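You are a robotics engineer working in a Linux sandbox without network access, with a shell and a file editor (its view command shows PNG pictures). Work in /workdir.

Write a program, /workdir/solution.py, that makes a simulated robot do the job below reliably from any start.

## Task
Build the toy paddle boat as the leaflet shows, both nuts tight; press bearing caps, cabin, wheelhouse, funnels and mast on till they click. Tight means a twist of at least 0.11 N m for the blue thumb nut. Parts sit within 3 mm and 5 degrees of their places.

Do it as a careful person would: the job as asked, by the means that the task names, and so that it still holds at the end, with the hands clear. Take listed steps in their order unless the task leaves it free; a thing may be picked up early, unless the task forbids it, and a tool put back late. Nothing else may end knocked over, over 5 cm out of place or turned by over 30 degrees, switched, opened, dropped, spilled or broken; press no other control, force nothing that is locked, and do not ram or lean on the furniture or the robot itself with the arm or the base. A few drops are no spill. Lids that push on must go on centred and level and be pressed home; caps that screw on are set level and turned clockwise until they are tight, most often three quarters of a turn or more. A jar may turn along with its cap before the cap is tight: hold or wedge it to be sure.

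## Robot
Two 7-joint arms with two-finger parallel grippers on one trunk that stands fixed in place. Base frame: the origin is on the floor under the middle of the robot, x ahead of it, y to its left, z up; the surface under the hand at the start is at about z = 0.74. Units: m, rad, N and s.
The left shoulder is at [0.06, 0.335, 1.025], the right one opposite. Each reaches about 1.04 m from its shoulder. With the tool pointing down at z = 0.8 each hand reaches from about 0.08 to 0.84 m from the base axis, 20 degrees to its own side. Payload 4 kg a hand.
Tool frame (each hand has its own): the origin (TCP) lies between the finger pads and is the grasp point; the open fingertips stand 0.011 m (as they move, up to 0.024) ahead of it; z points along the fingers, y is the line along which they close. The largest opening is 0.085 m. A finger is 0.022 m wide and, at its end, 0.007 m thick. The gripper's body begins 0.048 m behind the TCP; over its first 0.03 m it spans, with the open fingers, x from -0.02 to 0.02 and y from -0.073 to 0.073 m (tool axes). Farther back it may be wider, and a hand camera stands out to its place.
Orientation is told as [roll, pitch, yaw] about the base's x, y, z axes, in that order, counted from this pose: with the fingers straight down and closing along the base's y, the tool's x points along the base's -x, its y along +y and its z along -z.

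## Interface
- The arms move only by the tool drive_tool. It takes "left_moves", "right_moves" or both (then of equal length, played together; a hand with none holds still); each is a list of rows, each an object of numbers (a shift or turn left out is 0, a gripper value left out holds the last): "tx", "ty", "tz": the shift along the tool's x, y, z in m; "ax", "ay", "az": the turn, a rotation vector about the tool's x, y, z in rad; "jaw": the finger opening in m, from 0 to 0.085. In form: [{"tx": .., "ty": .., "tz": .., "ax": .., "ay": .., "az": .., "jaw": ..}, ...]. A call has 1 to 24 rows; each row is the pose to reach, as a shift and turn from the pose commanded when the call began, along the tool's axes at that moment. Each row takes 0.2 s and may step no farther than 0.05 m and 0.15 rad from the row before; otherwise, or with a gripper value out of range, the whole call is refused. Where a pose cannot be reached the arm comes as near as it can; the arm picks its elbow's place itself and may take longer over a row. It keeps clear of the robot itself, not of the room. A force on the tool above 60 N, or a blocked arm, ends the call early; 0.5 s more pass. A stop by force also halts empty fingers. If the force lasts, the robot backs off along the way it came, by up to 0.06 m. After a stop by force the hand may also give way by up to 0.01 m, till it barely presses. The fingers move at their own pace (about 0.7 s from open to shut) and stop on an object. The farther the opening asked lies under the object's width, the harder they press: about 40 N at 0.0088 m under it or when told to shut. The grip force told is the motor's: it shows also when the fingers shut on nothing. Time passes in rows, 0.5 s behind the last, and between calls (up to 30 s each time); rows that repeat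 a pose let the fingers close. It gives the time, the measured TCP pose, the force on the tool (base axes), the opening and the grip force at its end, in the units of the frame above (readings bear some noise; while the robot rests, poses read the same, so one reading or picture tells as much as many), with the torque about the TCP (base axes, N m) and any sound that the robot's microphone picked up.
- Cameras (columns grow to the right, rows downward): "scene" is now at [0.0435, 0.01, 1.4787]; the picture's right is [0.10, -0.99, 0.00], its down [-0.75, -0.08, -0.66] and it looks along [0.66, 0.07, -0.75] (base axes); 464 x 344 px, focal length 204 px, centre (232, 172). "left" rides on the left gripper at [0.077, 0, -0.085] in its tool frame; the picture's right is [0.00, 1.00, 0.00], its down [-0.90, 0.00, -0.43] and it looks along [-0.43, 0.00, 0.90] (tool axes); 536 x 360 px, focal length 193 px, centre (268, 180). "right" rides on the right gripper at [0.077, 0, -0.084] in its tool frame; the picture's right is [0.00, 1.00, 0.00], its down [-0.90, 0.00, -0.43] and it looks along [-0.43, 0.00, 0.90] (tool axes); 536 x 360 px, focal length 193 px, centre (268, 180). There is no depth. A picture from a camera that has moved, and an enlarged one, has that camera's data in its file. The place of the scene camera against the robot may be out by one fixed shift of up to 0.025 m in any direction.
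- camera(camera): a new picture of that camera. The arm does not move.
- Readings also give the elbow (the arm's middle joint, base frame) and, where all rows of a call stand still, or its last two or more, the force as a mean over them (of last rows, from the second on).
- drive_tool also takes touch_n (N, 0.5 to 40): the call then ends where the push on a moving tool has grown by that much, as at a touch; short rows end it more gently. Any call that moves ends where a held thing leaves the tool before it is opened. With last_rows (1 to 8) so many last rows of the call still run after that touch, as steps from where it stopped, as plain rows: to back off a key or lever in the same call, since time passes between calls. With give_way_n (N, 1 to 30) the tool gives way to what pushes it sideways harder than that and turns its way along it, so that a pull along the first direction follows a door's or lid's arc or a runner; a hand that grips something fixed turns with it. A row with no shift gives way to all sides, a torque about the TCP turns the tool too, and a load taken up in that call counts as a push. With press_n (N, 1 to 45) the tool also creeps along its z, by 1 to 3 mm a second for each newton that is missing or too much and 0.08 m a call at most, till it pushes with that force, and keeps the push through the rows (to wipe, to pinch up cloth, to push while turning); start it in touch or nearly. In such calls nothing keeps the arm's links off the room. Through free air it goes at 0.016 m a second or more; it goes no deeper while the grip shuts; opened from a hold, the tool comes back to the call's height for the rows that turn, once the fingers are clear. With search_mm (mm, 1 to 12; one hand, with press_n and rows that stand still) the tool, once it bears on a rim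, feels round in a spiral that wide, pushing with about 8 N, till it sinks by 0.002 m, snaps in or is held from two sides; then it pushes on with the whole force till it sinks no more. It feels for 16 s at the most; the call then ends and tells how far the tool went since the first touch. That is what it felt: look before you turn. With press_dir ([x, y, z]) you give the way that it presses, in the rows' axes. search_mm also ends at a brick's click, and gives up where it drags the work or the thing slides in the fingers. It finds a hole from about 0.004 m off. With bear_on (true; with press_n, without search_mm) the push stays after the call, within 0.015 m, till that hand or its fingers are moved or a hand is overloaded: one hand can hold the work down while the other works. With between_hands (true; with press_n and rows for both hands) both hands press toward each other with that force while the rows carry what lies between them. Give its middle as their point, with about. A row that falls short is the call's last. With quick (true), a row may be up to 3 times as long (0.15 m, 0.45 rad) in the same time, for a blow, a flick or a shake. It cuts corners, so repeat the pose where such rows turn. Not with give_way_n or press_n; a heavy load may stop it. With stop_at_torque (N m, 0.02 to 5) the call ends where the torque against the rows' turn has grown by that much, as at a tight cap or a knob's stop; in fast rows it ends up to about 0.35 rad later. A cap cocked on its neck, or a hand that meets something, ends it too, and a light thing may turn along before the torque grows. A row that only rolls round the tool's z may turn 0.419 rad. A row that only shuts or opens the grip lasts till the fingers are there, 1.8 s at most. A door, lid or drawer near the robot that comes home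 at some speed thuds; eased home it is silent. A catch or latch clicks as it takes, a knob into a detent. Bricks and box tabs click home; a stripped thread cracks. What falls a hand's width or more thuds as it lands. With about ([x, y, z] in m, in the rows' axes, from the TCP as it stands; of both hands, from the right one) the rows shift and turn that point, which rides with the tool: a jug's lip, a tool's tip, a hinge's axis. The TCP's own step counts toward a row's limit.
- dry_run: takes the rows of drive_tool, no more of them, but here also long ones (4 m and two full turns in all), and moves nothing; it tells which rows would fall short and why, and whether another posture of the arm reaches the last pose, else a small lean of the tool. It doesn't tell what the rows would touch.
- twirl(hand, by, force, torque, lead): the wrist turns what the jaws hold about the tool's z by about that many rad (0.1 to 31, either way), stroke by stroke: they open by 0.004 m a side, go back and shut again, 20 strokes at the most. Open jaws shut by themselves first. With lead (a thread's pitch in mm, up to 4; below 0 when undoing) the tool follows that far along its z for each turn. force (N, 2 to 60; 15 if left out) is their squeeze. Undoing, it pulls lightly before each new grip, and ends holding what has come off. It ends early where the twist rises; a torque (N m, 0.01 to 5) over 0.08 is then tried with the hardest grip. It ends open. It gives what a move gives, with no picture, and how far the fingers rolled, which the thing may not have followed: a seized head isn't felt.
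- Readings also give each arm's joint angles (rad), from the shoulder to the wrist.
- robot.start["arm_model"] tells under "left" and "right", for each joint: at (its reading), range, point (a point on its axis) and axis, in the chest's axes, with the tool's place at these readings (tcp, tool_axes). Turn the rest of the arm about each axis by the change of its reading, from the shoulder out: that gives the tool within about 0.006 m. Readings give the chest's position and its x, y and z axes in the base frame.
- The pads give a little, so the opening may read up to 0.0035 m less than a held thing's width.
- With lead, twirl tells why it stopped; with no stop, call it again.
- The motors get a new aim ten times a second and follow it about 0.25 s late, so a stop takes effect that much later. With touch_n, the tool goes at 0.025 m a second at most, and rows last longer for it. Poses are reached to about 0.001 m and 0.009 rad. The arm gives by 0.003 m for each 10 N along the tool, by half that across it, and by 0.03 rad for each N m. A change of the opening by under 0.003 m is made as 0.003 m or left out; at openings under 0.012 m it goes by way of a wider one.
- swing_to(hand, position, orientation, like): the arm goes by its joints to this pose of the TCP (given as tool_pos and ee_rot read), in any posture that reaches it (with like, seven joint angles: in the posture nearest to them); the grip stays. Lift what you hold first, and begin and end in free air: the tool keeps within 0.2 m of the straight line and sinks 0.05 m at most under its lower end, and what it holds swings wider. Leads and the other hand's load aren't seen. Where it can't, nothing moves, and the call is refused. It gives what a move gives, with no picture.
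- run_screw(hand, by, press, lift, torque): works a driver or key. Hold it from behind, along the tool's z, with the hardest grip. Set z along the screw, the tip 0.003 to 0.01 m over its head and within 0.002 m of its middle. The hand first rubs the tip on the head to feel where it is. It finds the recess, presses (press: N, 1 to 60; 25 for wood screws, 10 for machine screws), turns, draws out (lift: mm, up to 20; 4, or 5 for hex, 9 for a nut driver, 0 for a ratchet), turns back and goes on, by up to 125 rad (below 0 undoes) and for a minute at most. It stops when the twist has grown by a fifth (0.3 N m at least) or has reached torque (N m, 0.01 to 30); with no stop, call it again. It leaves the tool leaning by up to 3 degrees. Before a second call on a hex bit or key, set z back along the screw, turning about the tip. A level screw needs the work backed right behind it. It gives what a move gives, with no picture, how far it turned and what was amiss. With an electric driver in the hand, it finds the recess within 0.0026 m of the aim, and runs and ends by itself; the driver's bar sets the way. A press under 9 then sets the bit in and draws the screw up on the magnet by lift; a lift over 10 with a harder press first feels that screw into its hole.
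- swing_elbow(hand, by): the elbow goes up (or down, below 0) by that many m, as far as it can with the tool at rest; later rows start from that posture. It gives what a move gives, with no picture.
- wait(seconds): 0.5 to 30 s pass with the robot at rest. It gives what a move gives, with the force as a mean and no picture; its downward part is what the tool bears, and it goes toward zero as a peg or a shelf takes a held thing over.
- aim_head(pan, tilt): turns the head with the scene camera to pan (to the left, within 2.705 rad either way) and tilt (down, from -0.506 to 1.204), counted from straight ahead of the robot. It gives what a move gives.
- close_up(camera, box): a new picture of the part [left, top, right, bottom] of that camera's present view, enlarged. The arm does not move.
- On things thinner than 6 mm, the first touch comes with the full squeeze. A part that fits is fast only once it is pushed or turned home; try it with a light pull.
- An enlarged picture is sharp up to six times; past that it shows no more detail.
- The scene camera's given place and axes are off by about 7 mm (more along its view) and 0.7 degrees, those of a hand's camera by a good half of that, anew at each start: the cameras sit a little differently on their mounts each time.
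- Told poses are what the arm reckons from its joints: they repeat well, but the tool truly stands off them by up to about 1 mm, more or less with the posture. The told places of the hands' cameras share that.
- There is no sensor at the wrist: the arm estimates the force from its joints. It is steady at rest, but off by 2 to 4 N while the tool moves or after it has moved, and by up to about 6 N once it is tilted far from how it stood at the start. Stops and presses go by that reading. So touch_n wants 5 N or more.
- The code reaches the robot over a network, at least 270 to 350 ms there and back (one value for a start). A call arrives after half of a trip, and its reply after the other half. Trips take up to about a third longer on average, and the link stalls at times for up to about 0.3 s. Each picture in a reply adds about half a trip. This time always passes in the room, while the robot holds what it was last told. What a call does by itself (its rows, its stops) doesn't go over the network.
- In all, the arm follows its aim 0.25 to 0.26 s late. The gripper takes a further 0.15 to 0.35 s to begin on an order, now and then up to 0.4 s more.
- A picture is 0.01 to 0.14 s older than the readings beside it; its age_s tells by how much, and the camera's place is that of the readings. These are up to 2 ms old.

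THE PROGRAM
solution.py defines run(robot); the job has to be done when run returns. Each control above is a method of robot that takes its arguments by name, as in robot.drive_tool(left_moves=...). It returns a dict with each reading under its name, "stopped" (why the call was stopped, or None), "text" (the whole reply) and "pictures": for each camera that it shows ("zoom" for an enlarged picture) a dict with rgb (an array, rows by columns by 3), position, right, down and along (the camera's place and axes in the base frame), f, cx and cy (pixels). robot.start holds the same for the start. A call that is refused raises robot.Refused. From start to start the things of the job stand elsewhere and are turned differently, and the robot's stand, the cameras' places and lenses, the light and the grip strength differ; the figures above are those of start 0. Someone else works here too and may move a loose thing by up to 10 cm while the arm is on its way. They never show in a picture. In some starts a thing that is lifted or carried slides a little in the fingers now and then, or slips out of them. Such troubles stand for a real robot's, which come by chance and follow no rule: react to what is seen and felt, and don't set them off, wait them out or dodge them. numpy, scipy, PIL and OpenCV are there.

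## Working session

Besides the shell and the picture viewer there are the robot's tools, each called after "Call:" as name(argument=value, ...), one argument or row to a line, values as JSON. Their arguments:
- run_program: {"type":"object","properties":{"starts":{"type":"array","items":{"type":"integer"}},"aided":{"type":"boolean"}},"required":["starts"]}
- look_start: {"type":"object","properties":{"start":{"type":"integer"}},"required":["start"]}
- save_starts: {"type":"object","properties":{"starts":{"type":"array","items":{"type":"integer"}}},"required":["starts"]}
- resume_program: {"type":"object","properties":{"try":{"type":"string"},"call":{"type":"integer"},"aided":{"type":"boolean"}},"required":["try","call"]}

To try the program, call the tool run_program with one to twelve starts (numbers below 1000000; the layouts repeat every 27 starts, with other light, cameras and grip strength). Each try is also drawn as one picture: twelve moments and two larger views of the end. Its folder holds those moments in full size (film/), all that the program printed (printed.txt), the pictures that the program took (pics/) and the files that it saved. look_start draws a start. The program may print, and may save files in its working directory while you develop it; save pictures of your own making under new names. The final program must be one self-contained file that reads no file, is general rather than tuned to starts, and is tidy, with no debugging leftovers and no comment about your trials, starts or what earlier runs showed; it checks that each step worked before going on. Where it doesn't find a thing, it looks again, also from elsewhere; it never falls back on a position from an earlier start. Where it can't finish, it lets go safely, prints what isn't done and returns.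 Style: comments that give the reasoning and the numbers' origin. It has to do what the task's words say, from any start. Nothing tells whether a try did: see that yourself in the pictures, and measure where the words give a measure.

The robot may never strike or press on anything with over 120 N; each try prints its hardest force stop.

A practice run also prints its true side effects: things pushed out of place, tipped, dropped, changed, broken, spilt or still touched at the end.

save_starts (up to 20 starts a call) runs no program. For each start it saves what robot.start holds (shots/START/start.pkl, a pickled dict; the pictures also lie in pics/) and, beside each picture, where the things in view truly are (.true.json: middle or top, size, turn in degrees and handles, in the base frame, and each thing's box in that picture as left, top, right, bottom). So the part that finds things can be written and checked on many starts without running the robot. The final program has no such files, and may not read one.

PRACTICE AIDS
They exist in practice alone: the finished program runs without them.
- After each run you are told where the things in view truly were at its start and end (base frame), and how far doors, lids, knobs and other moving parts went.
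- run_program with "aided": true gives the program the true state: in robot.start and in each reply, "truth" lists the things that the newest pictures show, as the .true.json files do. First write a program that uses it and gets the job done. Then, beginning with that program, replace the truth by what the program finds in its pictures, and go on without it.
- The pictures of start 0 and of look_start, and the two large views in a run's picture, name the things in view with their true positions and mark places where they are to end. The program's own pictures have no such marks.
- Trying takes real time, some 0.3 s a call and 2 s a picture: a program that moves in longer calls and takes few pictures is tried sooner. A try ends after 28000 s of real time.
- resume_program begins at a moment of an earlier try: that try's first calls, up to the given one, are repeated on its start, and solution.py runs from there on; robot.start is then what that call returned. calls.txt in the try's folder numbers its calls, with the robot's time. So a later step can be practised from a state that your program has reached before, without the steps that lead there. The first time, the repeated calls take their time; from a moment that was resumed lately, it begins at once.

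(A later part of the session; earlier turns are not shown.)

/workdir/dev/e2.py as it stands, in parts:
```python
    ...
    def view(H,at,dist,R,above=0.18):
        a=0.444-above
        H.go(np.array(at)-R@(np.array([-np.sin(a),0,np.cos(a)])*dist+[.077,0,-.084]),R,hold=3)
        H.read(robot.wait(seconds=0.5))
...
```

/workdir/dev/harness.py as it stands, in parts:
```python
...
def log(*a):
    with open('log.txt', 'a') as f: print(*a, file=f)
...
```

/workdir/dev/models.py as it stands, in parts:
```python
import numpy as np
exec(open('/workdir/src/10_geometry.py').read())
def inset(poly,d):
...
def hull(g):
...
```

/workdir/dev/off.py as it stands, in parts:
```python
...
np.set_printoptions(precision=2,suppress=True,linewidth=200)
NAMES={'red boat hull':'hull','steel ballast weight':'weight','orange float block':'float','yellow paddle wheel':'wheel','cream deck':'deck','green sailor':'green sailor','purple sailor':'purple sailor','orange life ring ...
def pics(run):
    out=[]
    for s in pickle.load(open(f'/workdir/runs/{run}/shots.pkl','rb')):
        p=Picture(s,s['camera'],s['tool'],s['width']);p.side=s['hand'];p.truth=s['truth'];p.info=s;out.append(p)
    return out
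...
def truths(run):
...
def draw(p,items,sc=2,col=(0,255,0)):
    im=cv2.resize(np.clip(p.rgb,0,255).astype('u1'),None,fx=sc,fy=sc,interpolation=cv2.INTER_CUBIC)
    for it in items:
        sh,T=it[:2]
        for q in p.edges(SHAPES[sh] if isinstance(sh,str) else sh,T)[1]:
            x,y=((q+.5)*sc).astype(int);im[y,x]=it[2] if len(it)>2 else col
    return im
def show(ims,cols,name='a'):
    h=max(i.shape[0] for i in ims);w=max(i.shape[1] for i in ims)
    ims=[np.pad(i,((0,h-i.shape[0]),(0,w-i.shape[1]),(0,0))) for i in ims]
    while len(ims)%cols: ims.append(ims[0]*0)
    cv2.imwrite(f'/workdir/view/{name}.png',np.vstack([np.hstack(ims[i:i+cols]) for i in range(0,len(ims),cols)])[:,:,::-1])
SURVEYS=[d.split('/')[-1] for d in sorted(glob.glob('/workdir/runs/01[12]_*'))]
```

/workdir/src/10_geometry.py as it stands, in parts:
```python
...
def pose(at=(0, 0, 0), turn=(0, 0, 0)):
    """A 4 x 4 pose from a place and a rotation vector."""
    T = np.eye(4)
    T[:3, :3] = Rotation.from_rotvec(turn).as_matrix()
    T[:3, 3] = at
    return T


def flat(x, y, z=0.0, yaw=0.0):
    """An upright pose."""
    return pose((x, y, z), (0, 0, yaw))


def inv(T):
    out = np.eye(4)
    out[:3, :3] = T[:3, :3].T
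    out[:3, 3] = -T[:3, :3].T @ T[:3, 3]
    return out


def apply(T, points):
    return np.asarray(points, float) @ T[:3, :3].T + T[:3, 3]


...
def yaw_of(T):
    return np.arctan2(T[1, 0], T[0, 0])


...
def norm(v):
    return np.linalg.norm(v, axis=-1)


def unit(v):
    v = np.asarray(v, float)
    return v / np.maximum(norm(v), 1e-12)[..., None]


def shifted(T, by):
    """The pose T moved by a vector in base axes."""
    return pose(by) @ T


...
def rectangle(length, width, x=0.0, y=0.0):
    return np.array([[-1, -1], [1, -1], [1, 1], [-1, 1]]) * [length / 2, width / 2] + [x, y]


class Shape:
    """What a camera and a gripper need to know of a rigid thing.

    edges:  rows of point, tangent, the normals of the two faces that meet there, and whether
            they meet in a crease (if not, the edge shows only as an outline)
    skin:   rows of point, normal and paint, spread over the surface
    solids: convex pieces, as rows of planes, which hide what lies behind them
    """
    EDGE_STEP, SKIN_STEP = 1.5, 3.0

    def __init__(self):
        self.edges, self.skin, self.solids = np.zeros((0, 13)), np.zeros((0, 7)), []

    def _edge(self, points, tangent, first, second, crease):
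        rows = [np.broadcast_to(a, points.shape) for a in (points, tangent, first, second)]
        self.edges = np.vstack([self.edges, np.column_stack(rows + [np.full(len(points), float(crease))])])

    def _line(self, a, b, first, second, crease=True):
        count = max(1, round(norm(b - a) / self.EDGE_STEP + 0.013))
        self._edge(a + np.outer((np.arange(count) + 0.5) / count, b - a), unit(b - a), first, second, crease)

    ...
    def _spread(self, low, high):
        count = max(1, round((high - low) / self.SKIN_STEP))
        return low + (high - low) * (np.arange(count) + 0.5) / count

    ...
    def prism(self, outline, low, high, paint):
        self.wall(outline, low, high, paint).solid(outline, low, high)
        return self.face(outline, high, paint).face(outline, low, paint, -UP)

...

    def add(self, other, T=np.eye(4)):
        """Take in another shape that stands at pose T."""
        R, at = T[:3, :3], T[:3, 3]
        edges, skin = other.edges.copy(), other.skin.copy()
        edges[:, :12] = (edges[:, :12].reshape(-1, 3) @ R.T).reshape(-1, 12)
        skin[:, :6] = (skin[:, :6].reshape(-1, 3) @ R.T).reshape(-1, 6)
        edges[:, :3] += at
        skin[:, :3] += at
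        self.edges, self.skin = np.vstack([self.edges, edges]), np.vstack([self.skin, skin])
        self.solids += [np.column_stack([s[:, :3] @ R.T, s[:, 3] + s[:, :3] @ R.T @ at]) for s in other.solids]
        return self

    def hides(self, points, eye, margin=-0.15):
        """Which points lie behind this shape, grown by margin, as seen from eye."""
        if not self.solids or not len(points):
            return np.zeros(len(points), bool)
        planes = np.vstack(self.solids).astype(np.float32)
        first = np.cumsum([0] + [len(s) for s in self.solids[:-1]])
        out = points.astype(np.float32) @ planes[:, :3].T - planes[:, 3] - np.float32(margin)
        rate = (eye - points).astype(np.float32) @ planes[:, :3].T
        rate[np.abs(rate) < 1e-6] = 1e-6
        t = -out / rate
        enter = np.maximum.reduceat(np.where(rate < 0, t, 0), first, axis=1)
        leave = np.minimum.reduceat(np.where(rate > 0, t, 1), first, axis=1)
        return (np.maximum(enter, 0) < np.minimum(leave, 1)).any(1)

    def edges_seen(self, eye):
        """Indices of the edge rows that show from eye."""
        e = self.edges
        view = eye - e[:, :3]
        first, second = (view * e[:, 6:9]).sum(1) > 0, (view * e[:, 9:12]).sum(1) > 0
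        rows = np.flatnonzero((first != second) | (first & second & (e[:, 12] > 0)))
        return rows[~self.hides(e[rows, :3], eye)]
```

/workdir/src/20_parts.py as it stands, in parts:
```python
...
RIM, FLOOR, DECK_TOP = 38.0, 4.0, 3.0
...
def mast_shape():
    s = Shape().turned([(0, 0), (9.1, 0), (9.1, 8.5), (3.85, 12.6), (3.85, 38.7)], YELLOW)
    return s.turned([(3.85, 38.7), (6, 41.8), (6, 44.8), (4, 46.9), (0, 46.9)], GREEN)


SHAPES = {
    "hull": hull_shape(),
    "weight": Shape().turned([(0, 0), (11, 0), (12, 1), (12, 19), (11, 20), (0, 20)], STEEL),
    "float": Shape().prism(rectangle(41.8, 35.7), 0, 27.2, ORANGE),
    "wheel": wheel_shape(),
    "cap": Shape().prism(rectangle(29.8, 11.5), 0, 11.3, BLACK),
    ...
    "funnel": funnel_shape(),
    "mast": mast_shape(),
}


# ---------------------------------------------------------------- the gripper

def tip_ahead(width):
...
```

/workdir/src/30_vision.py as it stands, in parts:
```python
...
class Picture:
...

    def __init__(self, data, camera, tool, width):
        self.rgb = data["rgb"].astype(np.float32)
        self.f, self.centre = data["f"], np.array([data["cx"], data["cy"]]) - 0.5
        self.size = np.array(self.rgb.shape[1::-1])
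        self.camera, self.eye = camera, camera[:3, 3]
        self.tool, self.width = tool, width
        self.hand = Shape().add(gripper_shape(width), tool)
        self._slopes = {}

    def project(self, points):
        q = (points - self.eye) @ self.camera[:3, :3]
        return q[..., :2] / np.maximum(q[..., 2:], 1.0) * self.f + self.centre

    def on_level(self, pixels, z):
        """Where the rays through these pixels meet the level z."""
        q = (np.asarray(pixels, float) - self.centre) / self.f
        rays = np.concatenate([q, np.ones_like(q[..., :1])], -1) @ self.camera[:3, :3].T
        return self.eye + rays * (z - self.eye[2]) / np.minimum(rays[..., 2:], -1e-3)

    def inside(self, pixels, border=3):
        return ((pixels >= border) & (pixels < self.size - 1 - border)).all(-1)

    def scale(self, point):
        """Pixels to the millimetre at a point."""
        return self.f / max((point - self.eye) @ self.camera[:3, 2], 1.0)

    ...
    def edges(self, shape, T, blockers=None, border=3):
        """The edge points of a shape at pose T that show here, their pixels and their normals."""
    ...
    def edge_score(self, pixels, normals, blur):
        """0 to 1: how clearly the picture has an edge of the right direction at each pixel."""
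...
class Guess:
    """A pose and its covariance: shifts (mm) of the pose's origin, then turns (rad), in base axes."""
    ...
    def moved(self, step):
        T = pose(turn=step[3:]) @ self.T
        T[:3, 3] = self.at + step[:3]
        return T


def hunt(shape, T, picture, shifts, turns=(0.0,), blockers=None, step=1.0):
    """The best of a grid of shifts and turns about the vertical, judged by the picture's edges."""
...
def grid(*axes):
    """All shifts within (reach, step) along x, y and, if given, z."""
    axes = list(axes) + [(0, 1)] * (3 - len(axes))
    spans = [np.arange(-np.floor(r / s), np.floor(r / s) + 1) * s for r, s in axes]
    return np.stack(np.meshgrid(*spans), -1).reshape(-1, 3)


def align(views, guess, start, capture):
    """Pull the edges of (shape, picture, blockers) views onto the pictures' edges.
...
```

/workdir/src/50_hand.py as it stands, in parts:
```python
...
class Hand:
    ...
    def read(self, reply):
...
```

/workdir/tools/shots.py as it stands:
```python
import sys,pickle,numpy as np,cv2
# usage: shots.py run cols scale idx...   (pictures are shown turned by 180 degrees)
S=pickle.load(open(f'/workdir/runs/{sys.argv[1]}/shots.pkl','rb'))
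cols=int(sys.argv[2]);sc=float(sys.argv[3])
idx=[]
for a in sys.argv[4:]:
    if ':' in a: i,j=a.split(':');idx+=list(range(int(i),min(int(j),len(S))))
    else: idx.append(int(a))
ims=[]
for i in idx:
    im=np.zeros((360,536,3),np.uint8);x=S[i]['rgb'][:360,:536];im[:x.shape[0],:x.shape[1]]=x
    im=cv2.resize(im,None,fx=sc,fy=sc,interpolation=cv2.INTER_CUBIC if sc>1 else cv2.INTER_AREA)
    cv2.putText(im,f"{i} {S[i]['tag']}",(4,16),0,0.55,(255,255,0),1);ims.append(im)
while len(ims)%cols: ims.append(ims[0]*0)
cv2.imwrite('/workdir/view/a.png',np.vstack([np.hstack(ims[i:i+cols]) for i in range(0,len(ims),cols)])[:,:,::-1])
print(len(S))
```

View /workdir/view/a.png

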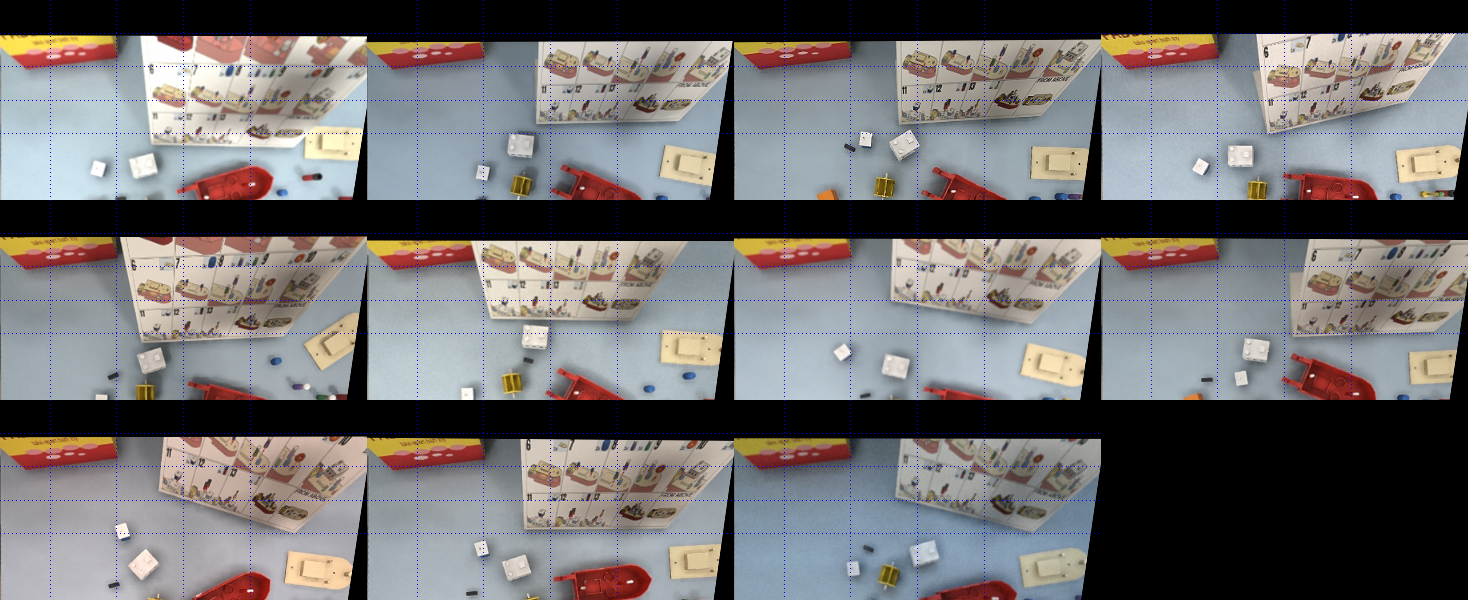

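```bash
cd /workdir && cat > /tmp/c.py <<'E'
import pickle,cv2,numpy as np
S=pickle.load(open('/workdir/runs/007_start3/shots.pkl','rb'))
print(len(S),S[0].keys());print([ (i,s.get('tag')) for i,s in enumerate(S) if any(k in str(s.get('tag')) for k in('house','cap','nut','cabin'))])
E
python3 /tmp/c.py
```

```text
120 dict_keys(['position', 'right', 'down', 'along', 'f', 'cx', 'cy', 'age_s', 'rgb', 'tag', 'hand', 'p', 'R', 'w', 'q', 'truth', 'keys'])
[(12, 'black bearing cap'), (14, 'white cabin'), (16, 'blue wheelhouse'), (29, 'black bearing cap'), (31, 'white cabin'), (33, 'blue wheelhouse'), (46, 'black bearing cap'), (48, 'white cabin'), (50, 'blue wheelhouse'), (73, 'blue thumb nut'), (88, 'blue thumb nut'), (103, 'blue thumb nut')]
```

```bash
cd /workdir && python3 tools/shots.py 007_start3 3 0.8 12 14 16 29 31 33 46 48 50
```

```text
120
```

View /workdir/view/a.png

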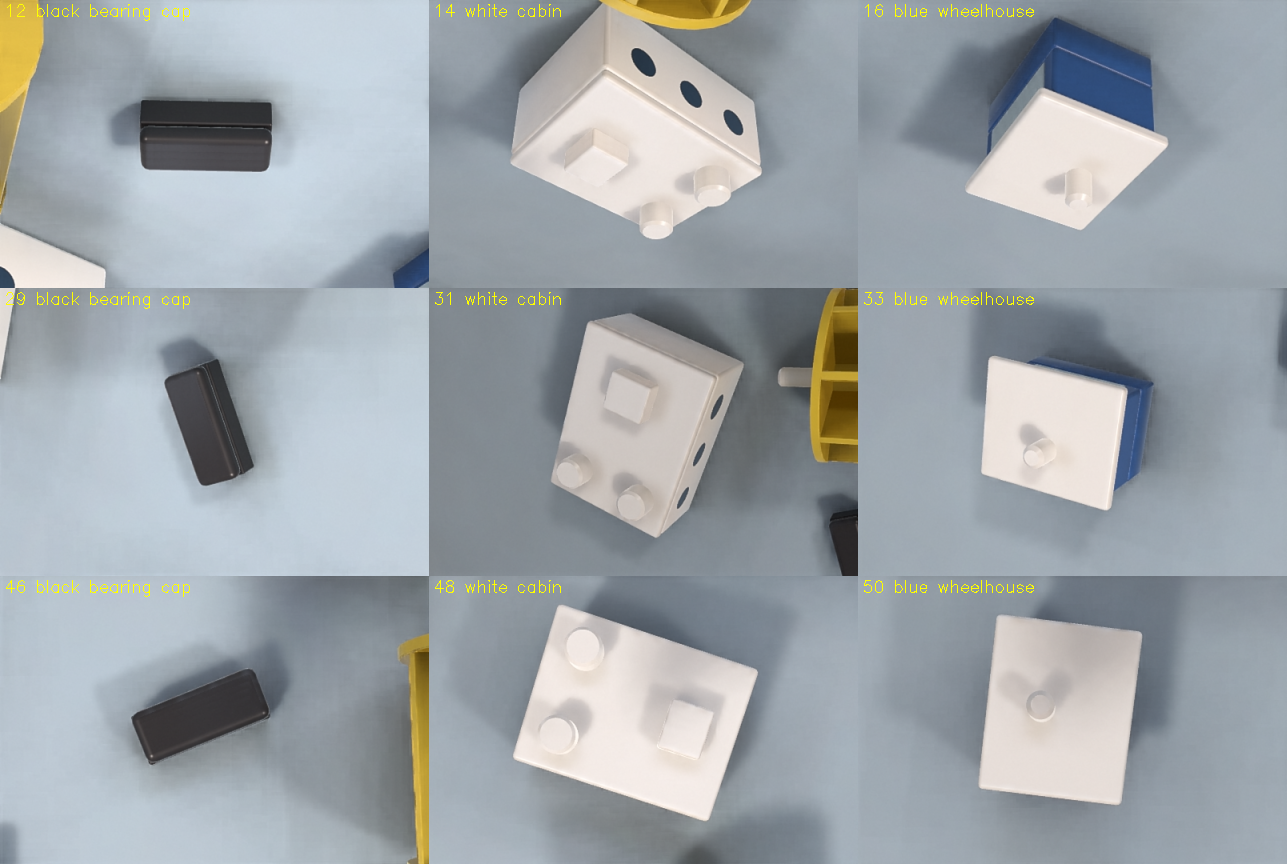

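```bash
cd /workdir && cat > src/40_find.py <<'E'


# ---------------------------------------------------------------- finding things

TABLE_Z = 740.0
WORK_AREA = np.array([[515, -560], [1090, 660]])     # the table's top as far as a part can be

# kind: how many there are, the paint that gives it away with that patch's height and size, and
# the turn after which it looks the same again (0: round)
KINDS = {
    "hull": (1, RED, 20, 110, 2 * np.pi),
    "deck": (1, CREAM, 6, 110, 2 * np.pi),
    "wheel": (1, YELLOW, 40, 50, np.pi),
    "cabin": (1, WHITE, 30, 55, 2 * np.pi),
    "float": (1, ORANGE, 22, 40, np.pi),
    "wheelhouse": (1, WHITE, 27, 32, 2 * np.pi),
    "ring": (1, ORANGE, 8, 45, 0),
    "funnel": (2, BLACK, 35, 24, 0),
    "cap": (2, BLACK, 9, 18, np.pi),
    "nut": (2, BLUE, 12, 20, 0),
    "mast": (1, YELLOW, 10, 16, 0),
    "purple sailor": (1, PURPLE, 12, 12, 0),
    "green sailor": (1, GREEN, 12, 12, 0),
    "weight": (2, STEEL, 20, 24, 0),
}


def paint_map(picture):
    """The paint of each pixel (ANY where it is none of the kit's).

    Light and colour cast are taken out by comparing with the table, which fills most of a
    view. The limits lie midway between the hues and strengths measured on the parts.
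    """
    logs = np.log(cv2.GaussianBlur(picture.rgb, (0, 0), 0.8) + 8)
    tint = logs[..., ::2] - logs[..., 1:2]
    pixels = np.stack(np.meshgrid(*(np.arange(2, n, 5) for n in picture.size)), -1).reshape(-1, 2)
    ground = picture.on_level(pixels, TABLE_Z)
    keep = ((ground[:, :2] > WORK_AREA[0]) & (ground[:, :2] < WORK_AREA[1])).all(1)
    keep[keep] = ~picture.hand.hides(ground[keep], picture.eye)
    u, v = pixels[keep if keep.sum() > 50 else slice(None)].T
    table = picture.table_tint if picture.table_tint is not None else np.median(tint[v, u], 0)
    for radius in (0.15, 0.08, 0.06):
        near = norm(tint[v, u] - table) < radius
        if near.sum() > 30:
            table = tint[v, u][near].mean(0)
    picture.table_tint = table
    level = np.median(logs[v, u][near] if near.sum() > 30 else logs[v, u], 0)
    a, b = np.moveaxis(tint - table, -1, 0)
    hue, strength, bright = np.degrees(np.arctan2(b, a)), np.hypot(a, b), (logs - level).max(2)
    paints = np.full(hue.shape, ANY, np.uint8)
    paints[(strength < 0.18) & (bright > min(0.17, np.log(258) - level.min() - 0.02))] = WHITE
    paints[(strength < 0.35) & (bright < -0.55)] = BLACK
    paints[(hue > -80) & (hue < -35) & (strength > 0.17) & (bright > -0.25)] = CREAM
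    for paint, low, high, least in ((RED, -27, 15, 0.45), (ORANGE, -66, -27, 0.5), (YELLOW, -100, -66, 0.45),
                                    (GREEN, -170, -105, 0.22), (BLUE, 105, 165, 0.24), (PURPLE, 30, 90, 0.22)):
        paints[(hue > low) & (hue < high) & (strength > least)] = paint
    return paints


def spots(picture, paint, height, size):
    """Where on the table something of this paint and size may stand, likeliest first."""
    if paint == STEEL:      # it mirrors the room and has no colour: go by the round edge of its top
        corners = picture.on_level(picture.size * np.array([[0, 0], [0, 1], [1, 0], [1, 1]]), TABLE_Z + height)
        low = np.maximum(corners[:, :2].min(0), WORK_AREA[0])
        high = np.minimum(corners[:, :2].max(0), WORK_AREA[1])
        if (high - low).min() < size:
            return np.zeros((0, 3))
        ground = np.stack(np.meshgrid(*map(np.arange, low, high), [TABLE_Z + height]), -1)[:, :, 0]
        above = cv2.remap(picture.rgb, picture.project(ground).astype(np.float32), None, cv2.INTER_LINEAR)
        gx, gy = (cv2.Sobel(cv2.GaussianBlur(above, (0, 0), 1), -1, *d) / 3 for d in ((1, 0), (0, 1)))
        heat = 0
        for angle in np.arange(24) * np.pi / 12:
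            c, s = np.cos(angle), np.sin(angle)
            step = np.maximum(norm(gx * c + gy * s) - norm(gx * s - gy * c), 0)
            heat += np.roll(step / (step + 25) / 24, np.rint(-11.5 * np.array([s, c])).astype(int), (0, 1))
        span, least = size, 0.25
    else:
        span = size * picture.f / (picture.eye[2] - TABLE_Z - height)
        heat, least = cv2.GaussianBlur((picture.paints == paint).astype(np.float32), (0, 0), 0.3 * span), 0.2
    window = np.ones((int(span / 2) | 1,) * 2, np.uint8)
    v, u = np.nonzero((heat > least) & (heat == cv2.dilate(heat, window)))
    order = np.argsort(-heat[v, u])
    v, u = v[order], u[order]
    places = ground[v, u] if paint == STEEL else picture.on_level(np.column_stack([u, v]), TABLE_Z + height)
    kept = []
    for place in places[((places[:, :2] > WORK_AREA[0]) & (places[:, :2] < WORK_AREA[1])).all(1)]:
        if all(norm(place - other) > size / 2 for other in kept):
            kept.append(place)
    return np.array(kept).reshape(-1, 3)


def likeness(shape, T, picture, blockers):
    """How well a picture bears out a shape at pose T, by its edges and its paints: 0 to 1.

    None if too little of it would show here to tell.
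    """
    eye = apply(inv(T), picture.eye)
    _, pixels, normals = picture.edges(shape, T, blockers)
    if len(pixels) < 0.55 * len(shape.edges_seen(eye)):
        return None
    score = picture.edge_score(pixels, normals, 0.5 * picture.scale(T[:3, 3])).mean()
    skin = shape.skin[shape.skin[:, 6] < STEEL]
    skin = skin[::1 + len(skin) // 1500]
    facing = (unit(eye - skin[:, :3]) * skin[:, 3:6]).sum(1)
    points = apply(T, skin[:, :3])
    shown = (facing > 0.15) & picture.inside(picture.project(points))
    shown[shown] = ~shape.hides(skin[shown, :3], eye)
    for other in blockers:
        shown[shown] = ~other.hides(points[shown], picture.eye)
    u, v = np.rint(picture.project(points[shown])).astype(int).T
    wanted, seen = skin[shown, 6], picture.paints[v, u]
    right = (seen == wanted) | (np.isin(wanted, (WHITE, CREAM)) & np.isin(seen, (WHITE, CREAM, ANY))) * 0.7 > 0.5
    main = np.bincount(skin[:, 6].astype(int), minlength=1).argmax()
    if len(skin) and facing[shown][wanted == main].sum() < 4:      # under 36 mm2 of its colour
        return None
    for paint in np.unique(wanted):
        weight = facing[shown] * (wanted == paint)
        if paint == main or weight.sum() > 0.25 * facing[shown].sum():
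            score *= min(1.0, (right * weight).sum() / weight.sum() / 0.6)
    return score


def settle(kind, T, picture, blockers, reach, period=0.0):
    """The pose near T on the table that suits the picture best; with period, at any heading."""
    shape = SHAPES[kind]
    radius = norm(shape.edges[:, :2]).max()
    step = max(1.2, radius / 22, 0.8 / picture.scale(T[:3, 3]))
    if period:
        turns = np.linspace(0, period, int(period * radius / (2.5 * step)), False)
        T = hunt(shape, T, picture, grid((reach, 1.5 * step), (reach, 1.5 * step)), turns, blockers, 1.5 * step)[1]
        reach = 2 * step
    turns = np.arange(-2, 3) * step / radius if KINDS[kind][4] else (0.0,)
    T = hunt(shape, T, picture, grid((reach, step), (reach, step)), turns, blockers, step)[1]
    guess = Guess(T, [3, 3, 0.3, 1e-4, 1e-4, 0.08 if KINDS[kind][4] else 1e-4])
    return guess.moved(align([(shape, picture, blockers)], guess, T, step)[0])
E
python3 - <<'E'
s=open('/workdir/src/30_vision.py').read()
s=s.replace("""    def __init__(self, data, camera, tool, width):
""","""    def __init__(self, data, camera, tool, width, table_tint=None):
""").replace("""        self._slopes = {}

""","""        self.table_tint = table_tint
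        self._slopes = {}

    @cached_property
    def paints(self):
        return paint_map(self)

""")
open('/workdir/src/30_vision.py','w').write(s)
s=open('/workdir/src/10_geometry.py').read()
s="from functools import cached_property\n\n"+s
open('/workdir/src/10_geometry.py','w').write(s)
E
cat > /tmp/c.py <<'E'
exec(open('/workdir/dev/off.py').read())
COL=np.array([(255,0,0),(255,128,0),(255,255,0),(230,210,150),(255,255,255),(0,0,255),(0,0,0),(0,200,0),(160,0,220),(0,0,0),(0,0,0),(100,120,130)],'u1')
ims=[]
for run,i in (('011_start0',13),('011_start0',14),('012_start5',17),('012_start7',17),('012_start9',14),('012_start2',18),('012_start4',4),('012_start5',9)):
    p=pics(run)[i];ims+=[p.rgb.astype('u1')[::1],COL[p.paints]]
show([cv2.resize(i,(375,252),interpolation=cv2.INTER_AREA) for i in ims],4)
E
python3 /tmp/c.py
```

```text
(no output)
```

View /workdir/view/a.png

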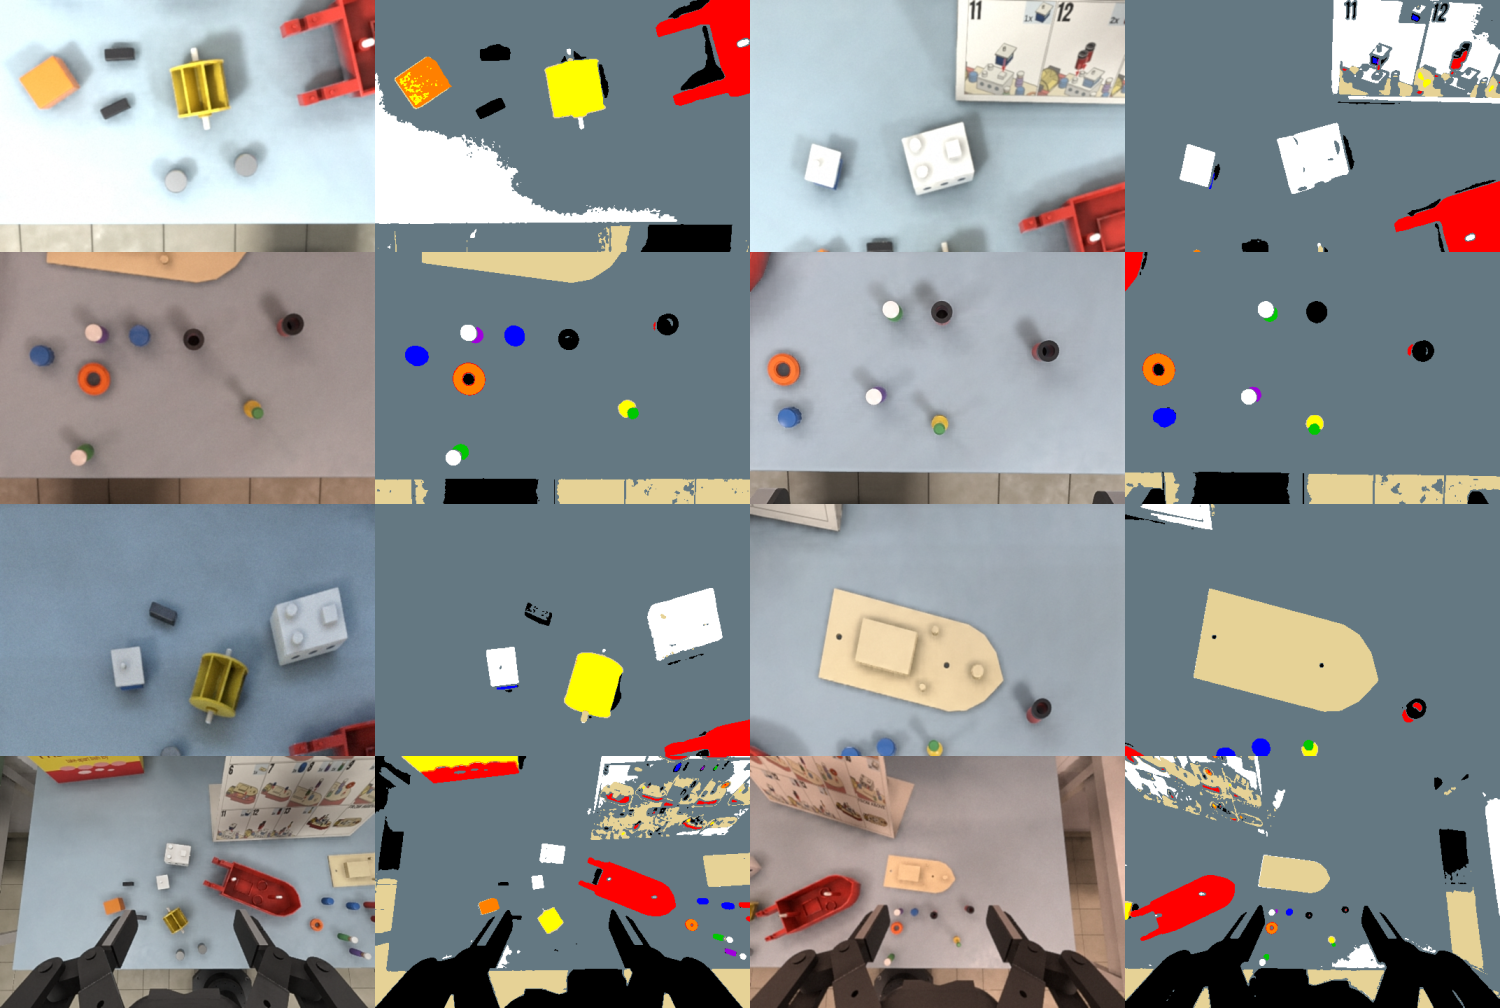

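```bash
cd /workdir && cat > /tmp/c.py <<'E'
exec(open('/workdir/dev/off.py').read())
def leaf(W,lean):
    s=Shape();s.EDGE_STEP=6;s.SKIN_STEP=12
    s.prism(rectangle(300,W,150),-1,0,ANY)
    return Shape().add(s,pose(turn=(0,-(np.pi/2-lean),0)))
ims=[]
for run in SURVEYS[:6]:
    P=pics(run);best=[]
    L=leaf(430,.48)
    def sc(L,T,shifts,blur):
        tot=0
        for p in (P[4],P[9]):
            pts,_,n=p.edges(L,T)
            tot=tot+p.edge_score(p.project(pts+shifts[:,None]),n,blur).sum(1)
        return tot
    G=grid((120,5),(200,5));t=time.time()
    for yaw in np.arange(-.5,.5,.025):
        T=flat(950,60,740,yaw);s=sc(L,T,G,1.5);best.append((s.max(),shifted(T,G[s.argmax()])))
    T0=max(best,key=lambda b:b[0])[1];t=time.time()-t
    best=[];G=grid((8,2),(16,2))
    for W in (410,420,430,440):
      for lean in (.3,.35,.4,.45,.5):
        L=leaf(W,lean)
        for d in (-.02,0,.02):
            T=T0@flat(0,0,0,d);s=sc(L,T,G,.8);best.append((s.max(),W,lean,shifted(T,G[s.argmax()])))
    b=max(best,key=lambda b:b[0]);print(run,b[:3],b[3][:3,3],yaw_of(b[3]),t)
    L=leaf(b[1],b[2]);ims+=[draw(P[4],[(L,b[3])],1,(255,0,255))[:220],draw(P[9],[(L,b[3])],1,(255,0,255))[:220]]
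show(ims[:6],2)
E
python3 /tmp/c.py
```

```text
011_start0 (np.float32(179.5824), 420, 0.5) [863.  87. 740.] -0.024999999999999575 4.23686671257019
012_start1 (np.float32(182.7561), 420, 0.45) [933.  35. 740.] 0.025000000000000463 4.104938745498657
012_start11 (np.float32(172.956), 420, 0.45) [940.  47. 740.] 0.07000000000000049 3.917232036590576
012_start13 (np.float32(191.86362), 420, 0.5) [945.  47. 740.] 0.22500000000000062 3.918247938156128
012_start16 (np.float32(160.53362), 420, 0.5) [880. 116. 740.] 0.055000000000000486 3.979936361312866
012_start17 (np.float32(139.34216), 420, 0.5) [942. 170. 740.] -0.024999999999999575 4.140831232070923
```

```bash
cd /workdir && python3 - <<'E'
s=open('src/40_find.py').read()
s=s.replace("(bright < -0.55)] = BLACK","(bright < -0.5)] = BLACK").replace("(ORANGE, -66, -27, 0.5), (YELLOW, -100, -66, 0.45)","(ORANGE, -69, -27, 0.5), (YELLOW, -100, -69, 0.45)")
a=s.index("    right = (seen == wanted)");b=s.index("    main = np.bincount")
s=s[:a]+"""    right = (seen == wanted) | (np.isin(wanted, (WHITE, CREAM)) & np.isin(seen, (WHITE, CREAM, ANY)))
"""+s[b:]
a=s.index("def settle(")
s=s[:a]+'''def settle(shape, period, T, picture, blockers, reach, any_heading=False):
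    """The pose on the table, within reach of T, that suits the picture best."""
    radius = norm(shape.edges[:, :2]).max()
    step = max(1.2, radius / 22, 0.8 / picture.scale(T[:3, 3]))
    if period and any_heading:
        turns = np.linspace(0, period, int(period * radius / (2.5 * step)), False)
        T = hunt(shape, T, picture, grid((reach, 1.5 * step), (reach, 1.5 * step)), turns, blockers, 1.5 * step)[1]
        reach = 2 * step
    turns = np.arange(-2, 3) * step / radius if period else (0.0,)
    T = hunt(shape, T, picture, grid((reach, step), (reach, step)), turns, blockers, step)[1]
    guess = Guess(T, [3, 3, 0.3, 1e-4, 1e-4, 0.08 if period else 1e-4])
    return guess.moved(align([(shape, picture, blockers)], guess, T, step)[0])


def find_leaflet(pictures):
    """The leaflet's pose, from its long straight edges in wide pictures of the table's far side."""
    best = (-1.0, None)
    shifts = grid((150, 6), (260, 6))
    for yaw in np.arange(-0.6, 0.61, 0.03):
        T, scores = flat(940, 50, TABLE_Z, yaw), 0
        for picture in pictures:
            points, _, normals = picture.edges(LEAFLET, T)
            scores += picture.edge_score(picture.project(points + shifts[:, None]), normals, 1.5).sum(1)
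        best = max(best, (scores.max(), shifted(T, shifts[scores.argmax()])), key=lambda b: b[0])
    return best[1]


class Thing:
    """Something that stands on the table."""

    def __init__(self, kind, shape, T, score=1.0):
        self.kind, self.shape, self.T, self.score = kind, shape, T, score

    @property
    def at(self):
        return self.T[:3, 3]

    @property
    def points(self):
        return apply(self.T, self.shape.cloud)

    @property
    def body(self):
        return Shape().add(self.shape, self.T, solids_only=True)

    def overlaps(self, other):
        outlines = (cv2.convexHull(t.points[:, :2].astype(np.float32)) for t in (self, other))
        return cv2.intersectConvexConvex(*outlines)[0] > 40


class Table:
    """All that has been seen on the table. The boat counts as one thing, the hull."""
    SURE = 0.3      # parts score 0.35 to 0.7, shadows and wrong kinds under 0.25

    def __init__(self, leaflet):
        self.leaflet = Thing("leaflet", LEAFLET, leaflet)
        self.things = []
        self.shapes = dict(SHAPES)
        self.left = {kind: KINDS[kind][0] for kind in KINDS}

    def of_kind(self, kind):
        """The things of a kind that are still to be fitted, as far as they have been found."""
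        return sorted((t for t in self.things if t.kind == kind), key=lambda t: -t.score)[:self.left[kind]]

    def blockers(self, picture, near, without=None):
        """What may stand between the camera and a place."""
        around = [t.body for t in self.things if t is not without
                  and norm(t.at - near) < 120 + norm(t.shape.cloud).max()]
        return [picture.hand, self.leaflet.body] + around

    def judge(self, thing, picture, reach, any_heading=False):
        """The thing as this picture shows it near its place, or None if the picture can't tell."""
        blockers = self.blockers(picture, thing.at, thing)
        if not picture.inside(picture.project(thing.points)).any():
            return None
        T = settle(thing.shape, KINDS[thing.kind][4], thing.T, picture, blockers, reach, any_heading)
        score = likeness(thing.shape, T, picture, blockers)
        return None if score is None else Thing(thing.kind, thing.shape, T, score)

    def update(self, picture, kinds=KINDS):
        """Drop what the picture no longer shows, then explain whatever else it does show."""
        for thing in list(self.things):
            seen = self.judge(thing, picture, 4) if thing.kind in kinds else None
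            if seen and seen.score < 0.7 * self.SURE:
                self.things.remove(thing)
            elif seen and seen.score > 0.9 * thing.score:
                thing.T, thing.score = seen.T, seen.score
        for group in (list(KINDS)[:2], list(KINDS)[2:6], list(KINDS)[6:]):     # large things first
            found = []
            for kind in (k for k in group if k in kinds and self.left[k]):
                _, paint, height, size, _ = KINDS[kind]
                if kind == "hull" and not self.left["deck"]:
                    paint, height = CREAM, RIM
                places = spots(picture, paint, height, size)
                for blocker in [picture.hand, self.leaflet.body] + [t.body for t in self.things]:
                    places = places[~blocker.hides(places, picture.eye, margin=2.0)]
                for x, y, _ in places[:5]:
                    seen = self.judge(Thing(kind, self.shapes[kind], flat(x, y, TABLE_Z)), picture,
                                      8 + size / 4, any_heading=True)
                    found += [seen] if seen and seen.score > self.SURE else []
            for thing in sorted(found, key=lambda t: -t.score):
                rivals = [t for t in self.things if t.overlaps(thing)]
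                if all(t.score < thing.score and t.kind in group for t in rivals):
                    self.things = [t for t in self.things if t not in rivals] + [thing]
'''
open('src/40_find.py','w').write(s)
s=open('src/10_geometry.py').read()
s=s.replace('''    EDGE_STEP, SKIN_STEP = 1.5, 3.0

    def __init__(self):
        self.edges, self.skin, self.solids = np.zeros((0, 13)), np.zeros((0, 7)), []
''','''
    def __init__(self, spacing=1.5):
        self.edges, self.skin, self.solids = np.zeros((0, 13)), np.zeros((0, 7)), []
        self.edge_step, self.skin_step = spacing, 2 * spacing

    @cached_property
    def cloud(self):
        """Points all over the finished shape, to keep the hand clear of."""
        return np.vstack([self.edges[:, :3], self.skin[:, :3]])
''').replace("self.EDGE_STEP","self.edge_step").replace("self.SKIN_STEP","self.skin_step")
a=s.index("    def add(self");b=s.index("    def hides(")
s=s[:a]+'''    def add(self, other, T=np.eye(4), solids_only=False):
        """Take in another shape that stands at pose T."""
        R, at = T[:3, :3], T[:3, 3]
        self.solids += [np.column_stack([s[:, :3] @ R.T, s[:, 3] + s[:, :3] @ R.T @ at]) for s in other.solids]
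        if not solids_only:
            edges, skin = other.edges.copy(), other.skin.copy()
            edges[:, :12] = (edges[:, :12].reshape(-1, 3) @ R.T).reshape(-1, 12)
            skin[:, :6] = (skin[:, :6].reshape(-1, 3) @ R.T).reshape(-1, 6)
            edges[:, :3] += at
            skin[:, :3] += at
            self.edges, self.skin = np.vstack([self.edges, edges]), np.vstack([self.skin, skin])
        return self

'''+s[b:]
open('src/10_geometry.py','w').write(s)
s=open('src/20_parts.py').read()
s=s.replace('''    "mast": mast_shape(),
}
''','''    "mast": mast_shape(),
}

# The leaflet is an A3 sheet that leans back by 0.48 rad; its origin is the middle of its foot.
LEAFLET = Shape(6).add(Shape(6).prism(rectangle(300, 420, 150), -1, 0, ANY), pose(turn=(0, 0.48 - np.pi / 2, 0)))
''')
open('src/20_parts.py','w').write(s)
E
cat > dev/tfind.py <<'E'
exec(open('/workdir/dev/off.py').read())
import os
os.environ['OMP_NUM_THREADS']='1'
Table.SURE=float(sys.argv[1])
for run in SURVEYS[int(sys.argv[2]):int(sys.argv[3])]:
    P=pics(run);tr,_=truths(run);t=time.time()
    tb=Table(find_leaflet([P[4],P[9]]));t1=time.time()-t
    for i in (4,9): tb.update(P[i],('hull','deck'))
    for p in P[11:]:
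        p.table_tint=P[4 if p.side=='left' else 9].table_tint;tb.update(p)
    out=[];used=set()
    for th in sorted(tb.things,key=lambda t:list(KINDS).index(t.kind)):
        m=[(norm(T[:2,3]-th.at[:2]),i,T) for i,(k,T) in enumerate(tr) if k==th.kind]
        m=min(m,key=lambda a:a[0]) if m else (99,-1,None)
        if m[0]<8:
            used.add(m[1]);per=KINDS[th.kind][4];dy=(yaw_of(th.T)-yaw_of(m[2])+per/2)%per-per/2 if per else 0
            out.append(f'{th.kind[:6]}:{th.score:.2f}'+(f'/{m[0]:.0f}mm' if m[0]>2.5 else '')+(f'/{np.degrees(dy):.0f}deg' if abs(dy)>.06 else ''))
        else: out.append(f'?{th.kind}:{th.score:.2f}@{th.at[0]:.0f},{th.at[1]:.0f}')
    print(run[4:],f'{t1:.0f}s {time.time()-t:.0f}s',*out,'MISSED',[(k,T[:2,3]) for i,(k,T) in enumerate(tr) if i not in used],flush=True)
E
export OMP_NUM_THREADS=1 OPENBLAS_NUM_THREADS=1; (python3 dev/tfind.py 0.25 0 3 > /tmp/o1 2>&1 &  python3 dev/tfind.py 0.25 3 6 > /tmp/o2 2>&1; wait); cat /tmp/o1 /tmp/o2
```

```text
start0 5s 29s hull:0.51 deck:0.65 wheel:0.57 cabin:0.57 float:0.55 ring:0.63 funnel:0.66 cap:0.72 cap:0.67 nut:0.56 nut:0.57 ?mast:0.53@737,-361 purple:0.64 green :0.60 weight:0.57 weight:0.45 ?weight:0.30@782,442 ?weight:0.47@585,-13 ?weight:0.60@707,-271 MISSED [('wheelhouse', array([789.28, 444.96]))]
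start1 4s 31s hull:0.56 deck:0.64 cabin:0.64 float:0.67 ring:0.64 cap:0.62 cap:0.61 ?cap:0.43@740,256 nut:0.53 nut:0.48 ?mast:0.56@552,-337 purple:0.52 green :0.62 weight:0.55 weight:0.39 ?weight:0.31@789,391 ?weight:0.30@765,296 ?weight:0.37@738,291 ?weight:0.36@759,267 ?weight:0.47@575,-25 ?weight:0.57@646,-282 ?weight:0.56@683,-331 MISSED [('wheel', array([741., 287.])), ('wheelhouse', array([778.19, 395.98])), ('funnel', array([ 645., -280.])), ('funnel', array([ 681., -328.]))]
start11 5s 25s hull:0.59 deck:0.62 wheel:0.59 cabin:0.61/3mm float:0.55 wheelh:0.61 ring:0.62 funnel:0.66 ?funnel:0.62@664,-233 cap:0.69 cap:0.59 nut:0.55 nut:0.51 ?mast:0.50@703,-312 green :0.69 weight:0.40 weight:0.37 ?weight:0.31@941,93 ?weight:0.30@713,-253 MISSED [('purple sailor', array([ 711., -258.]))]
start13 5s 25s hull:0.52 deck:0.66 wheel:0.59 cabin:0.67 float:0.65 wheelh:0.43 ring:0.63 cap:0.75 nut:0.55 nut:0.56 ?mast:0.50@718,-212 purple:0.61 green :0.72 weight:0.45 weight:0.42 ?weight:0.38@672,375 ?weight:0.60@723,-257 ?weight:0.55@674,-271 MISSED [('cap', array([672., 387.])), ('funnel', array([ 721., -257.]))]
start16 4s 28s hull:0.56 deck:0.61 wheel:0.57 cabin:0.59 float:0.62 ring:0.61 cap:0.59 ?cap:0.33@729,38 ?cap:0.27@737,73 nut:0.50 nut:0.56 ?mast:0.52@607,-356 purple:0.55 green :0.74 weight:0.48 weight:0.37 ?weight:0.29@769,397 ?weight:0.32@709,443 ?weight:0.62@710,-264 ?weight:0.56@653,-283 ?weight:0.27@730,-246 MISSED [('wheelhouse', array([699.07, 437.  ])), ('funnel', array([ 709., -264.])), ('funnel', array([ 654., -282.])), ('cap', array([772., 409.]))]
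start17 5s 27s hull:0.57 deck:0.63 wheel:0.55 cabin:0.63 float:0.59 ring:0.62 cap:0.58 cap:0.69 nut:0.61 nut:0.53 ?mast:0.50@609,-313 purple:0.63 green :0.66 weight:0.51 weight:0.40 ?weight:0.35@727,434 ?weight:0.58@699,-261 ?weight:0.58@660,-311 MISSED [('wheelhouse', array([716.97, 440.  ])), ('funnel', array([ 697., -261.]))]
```

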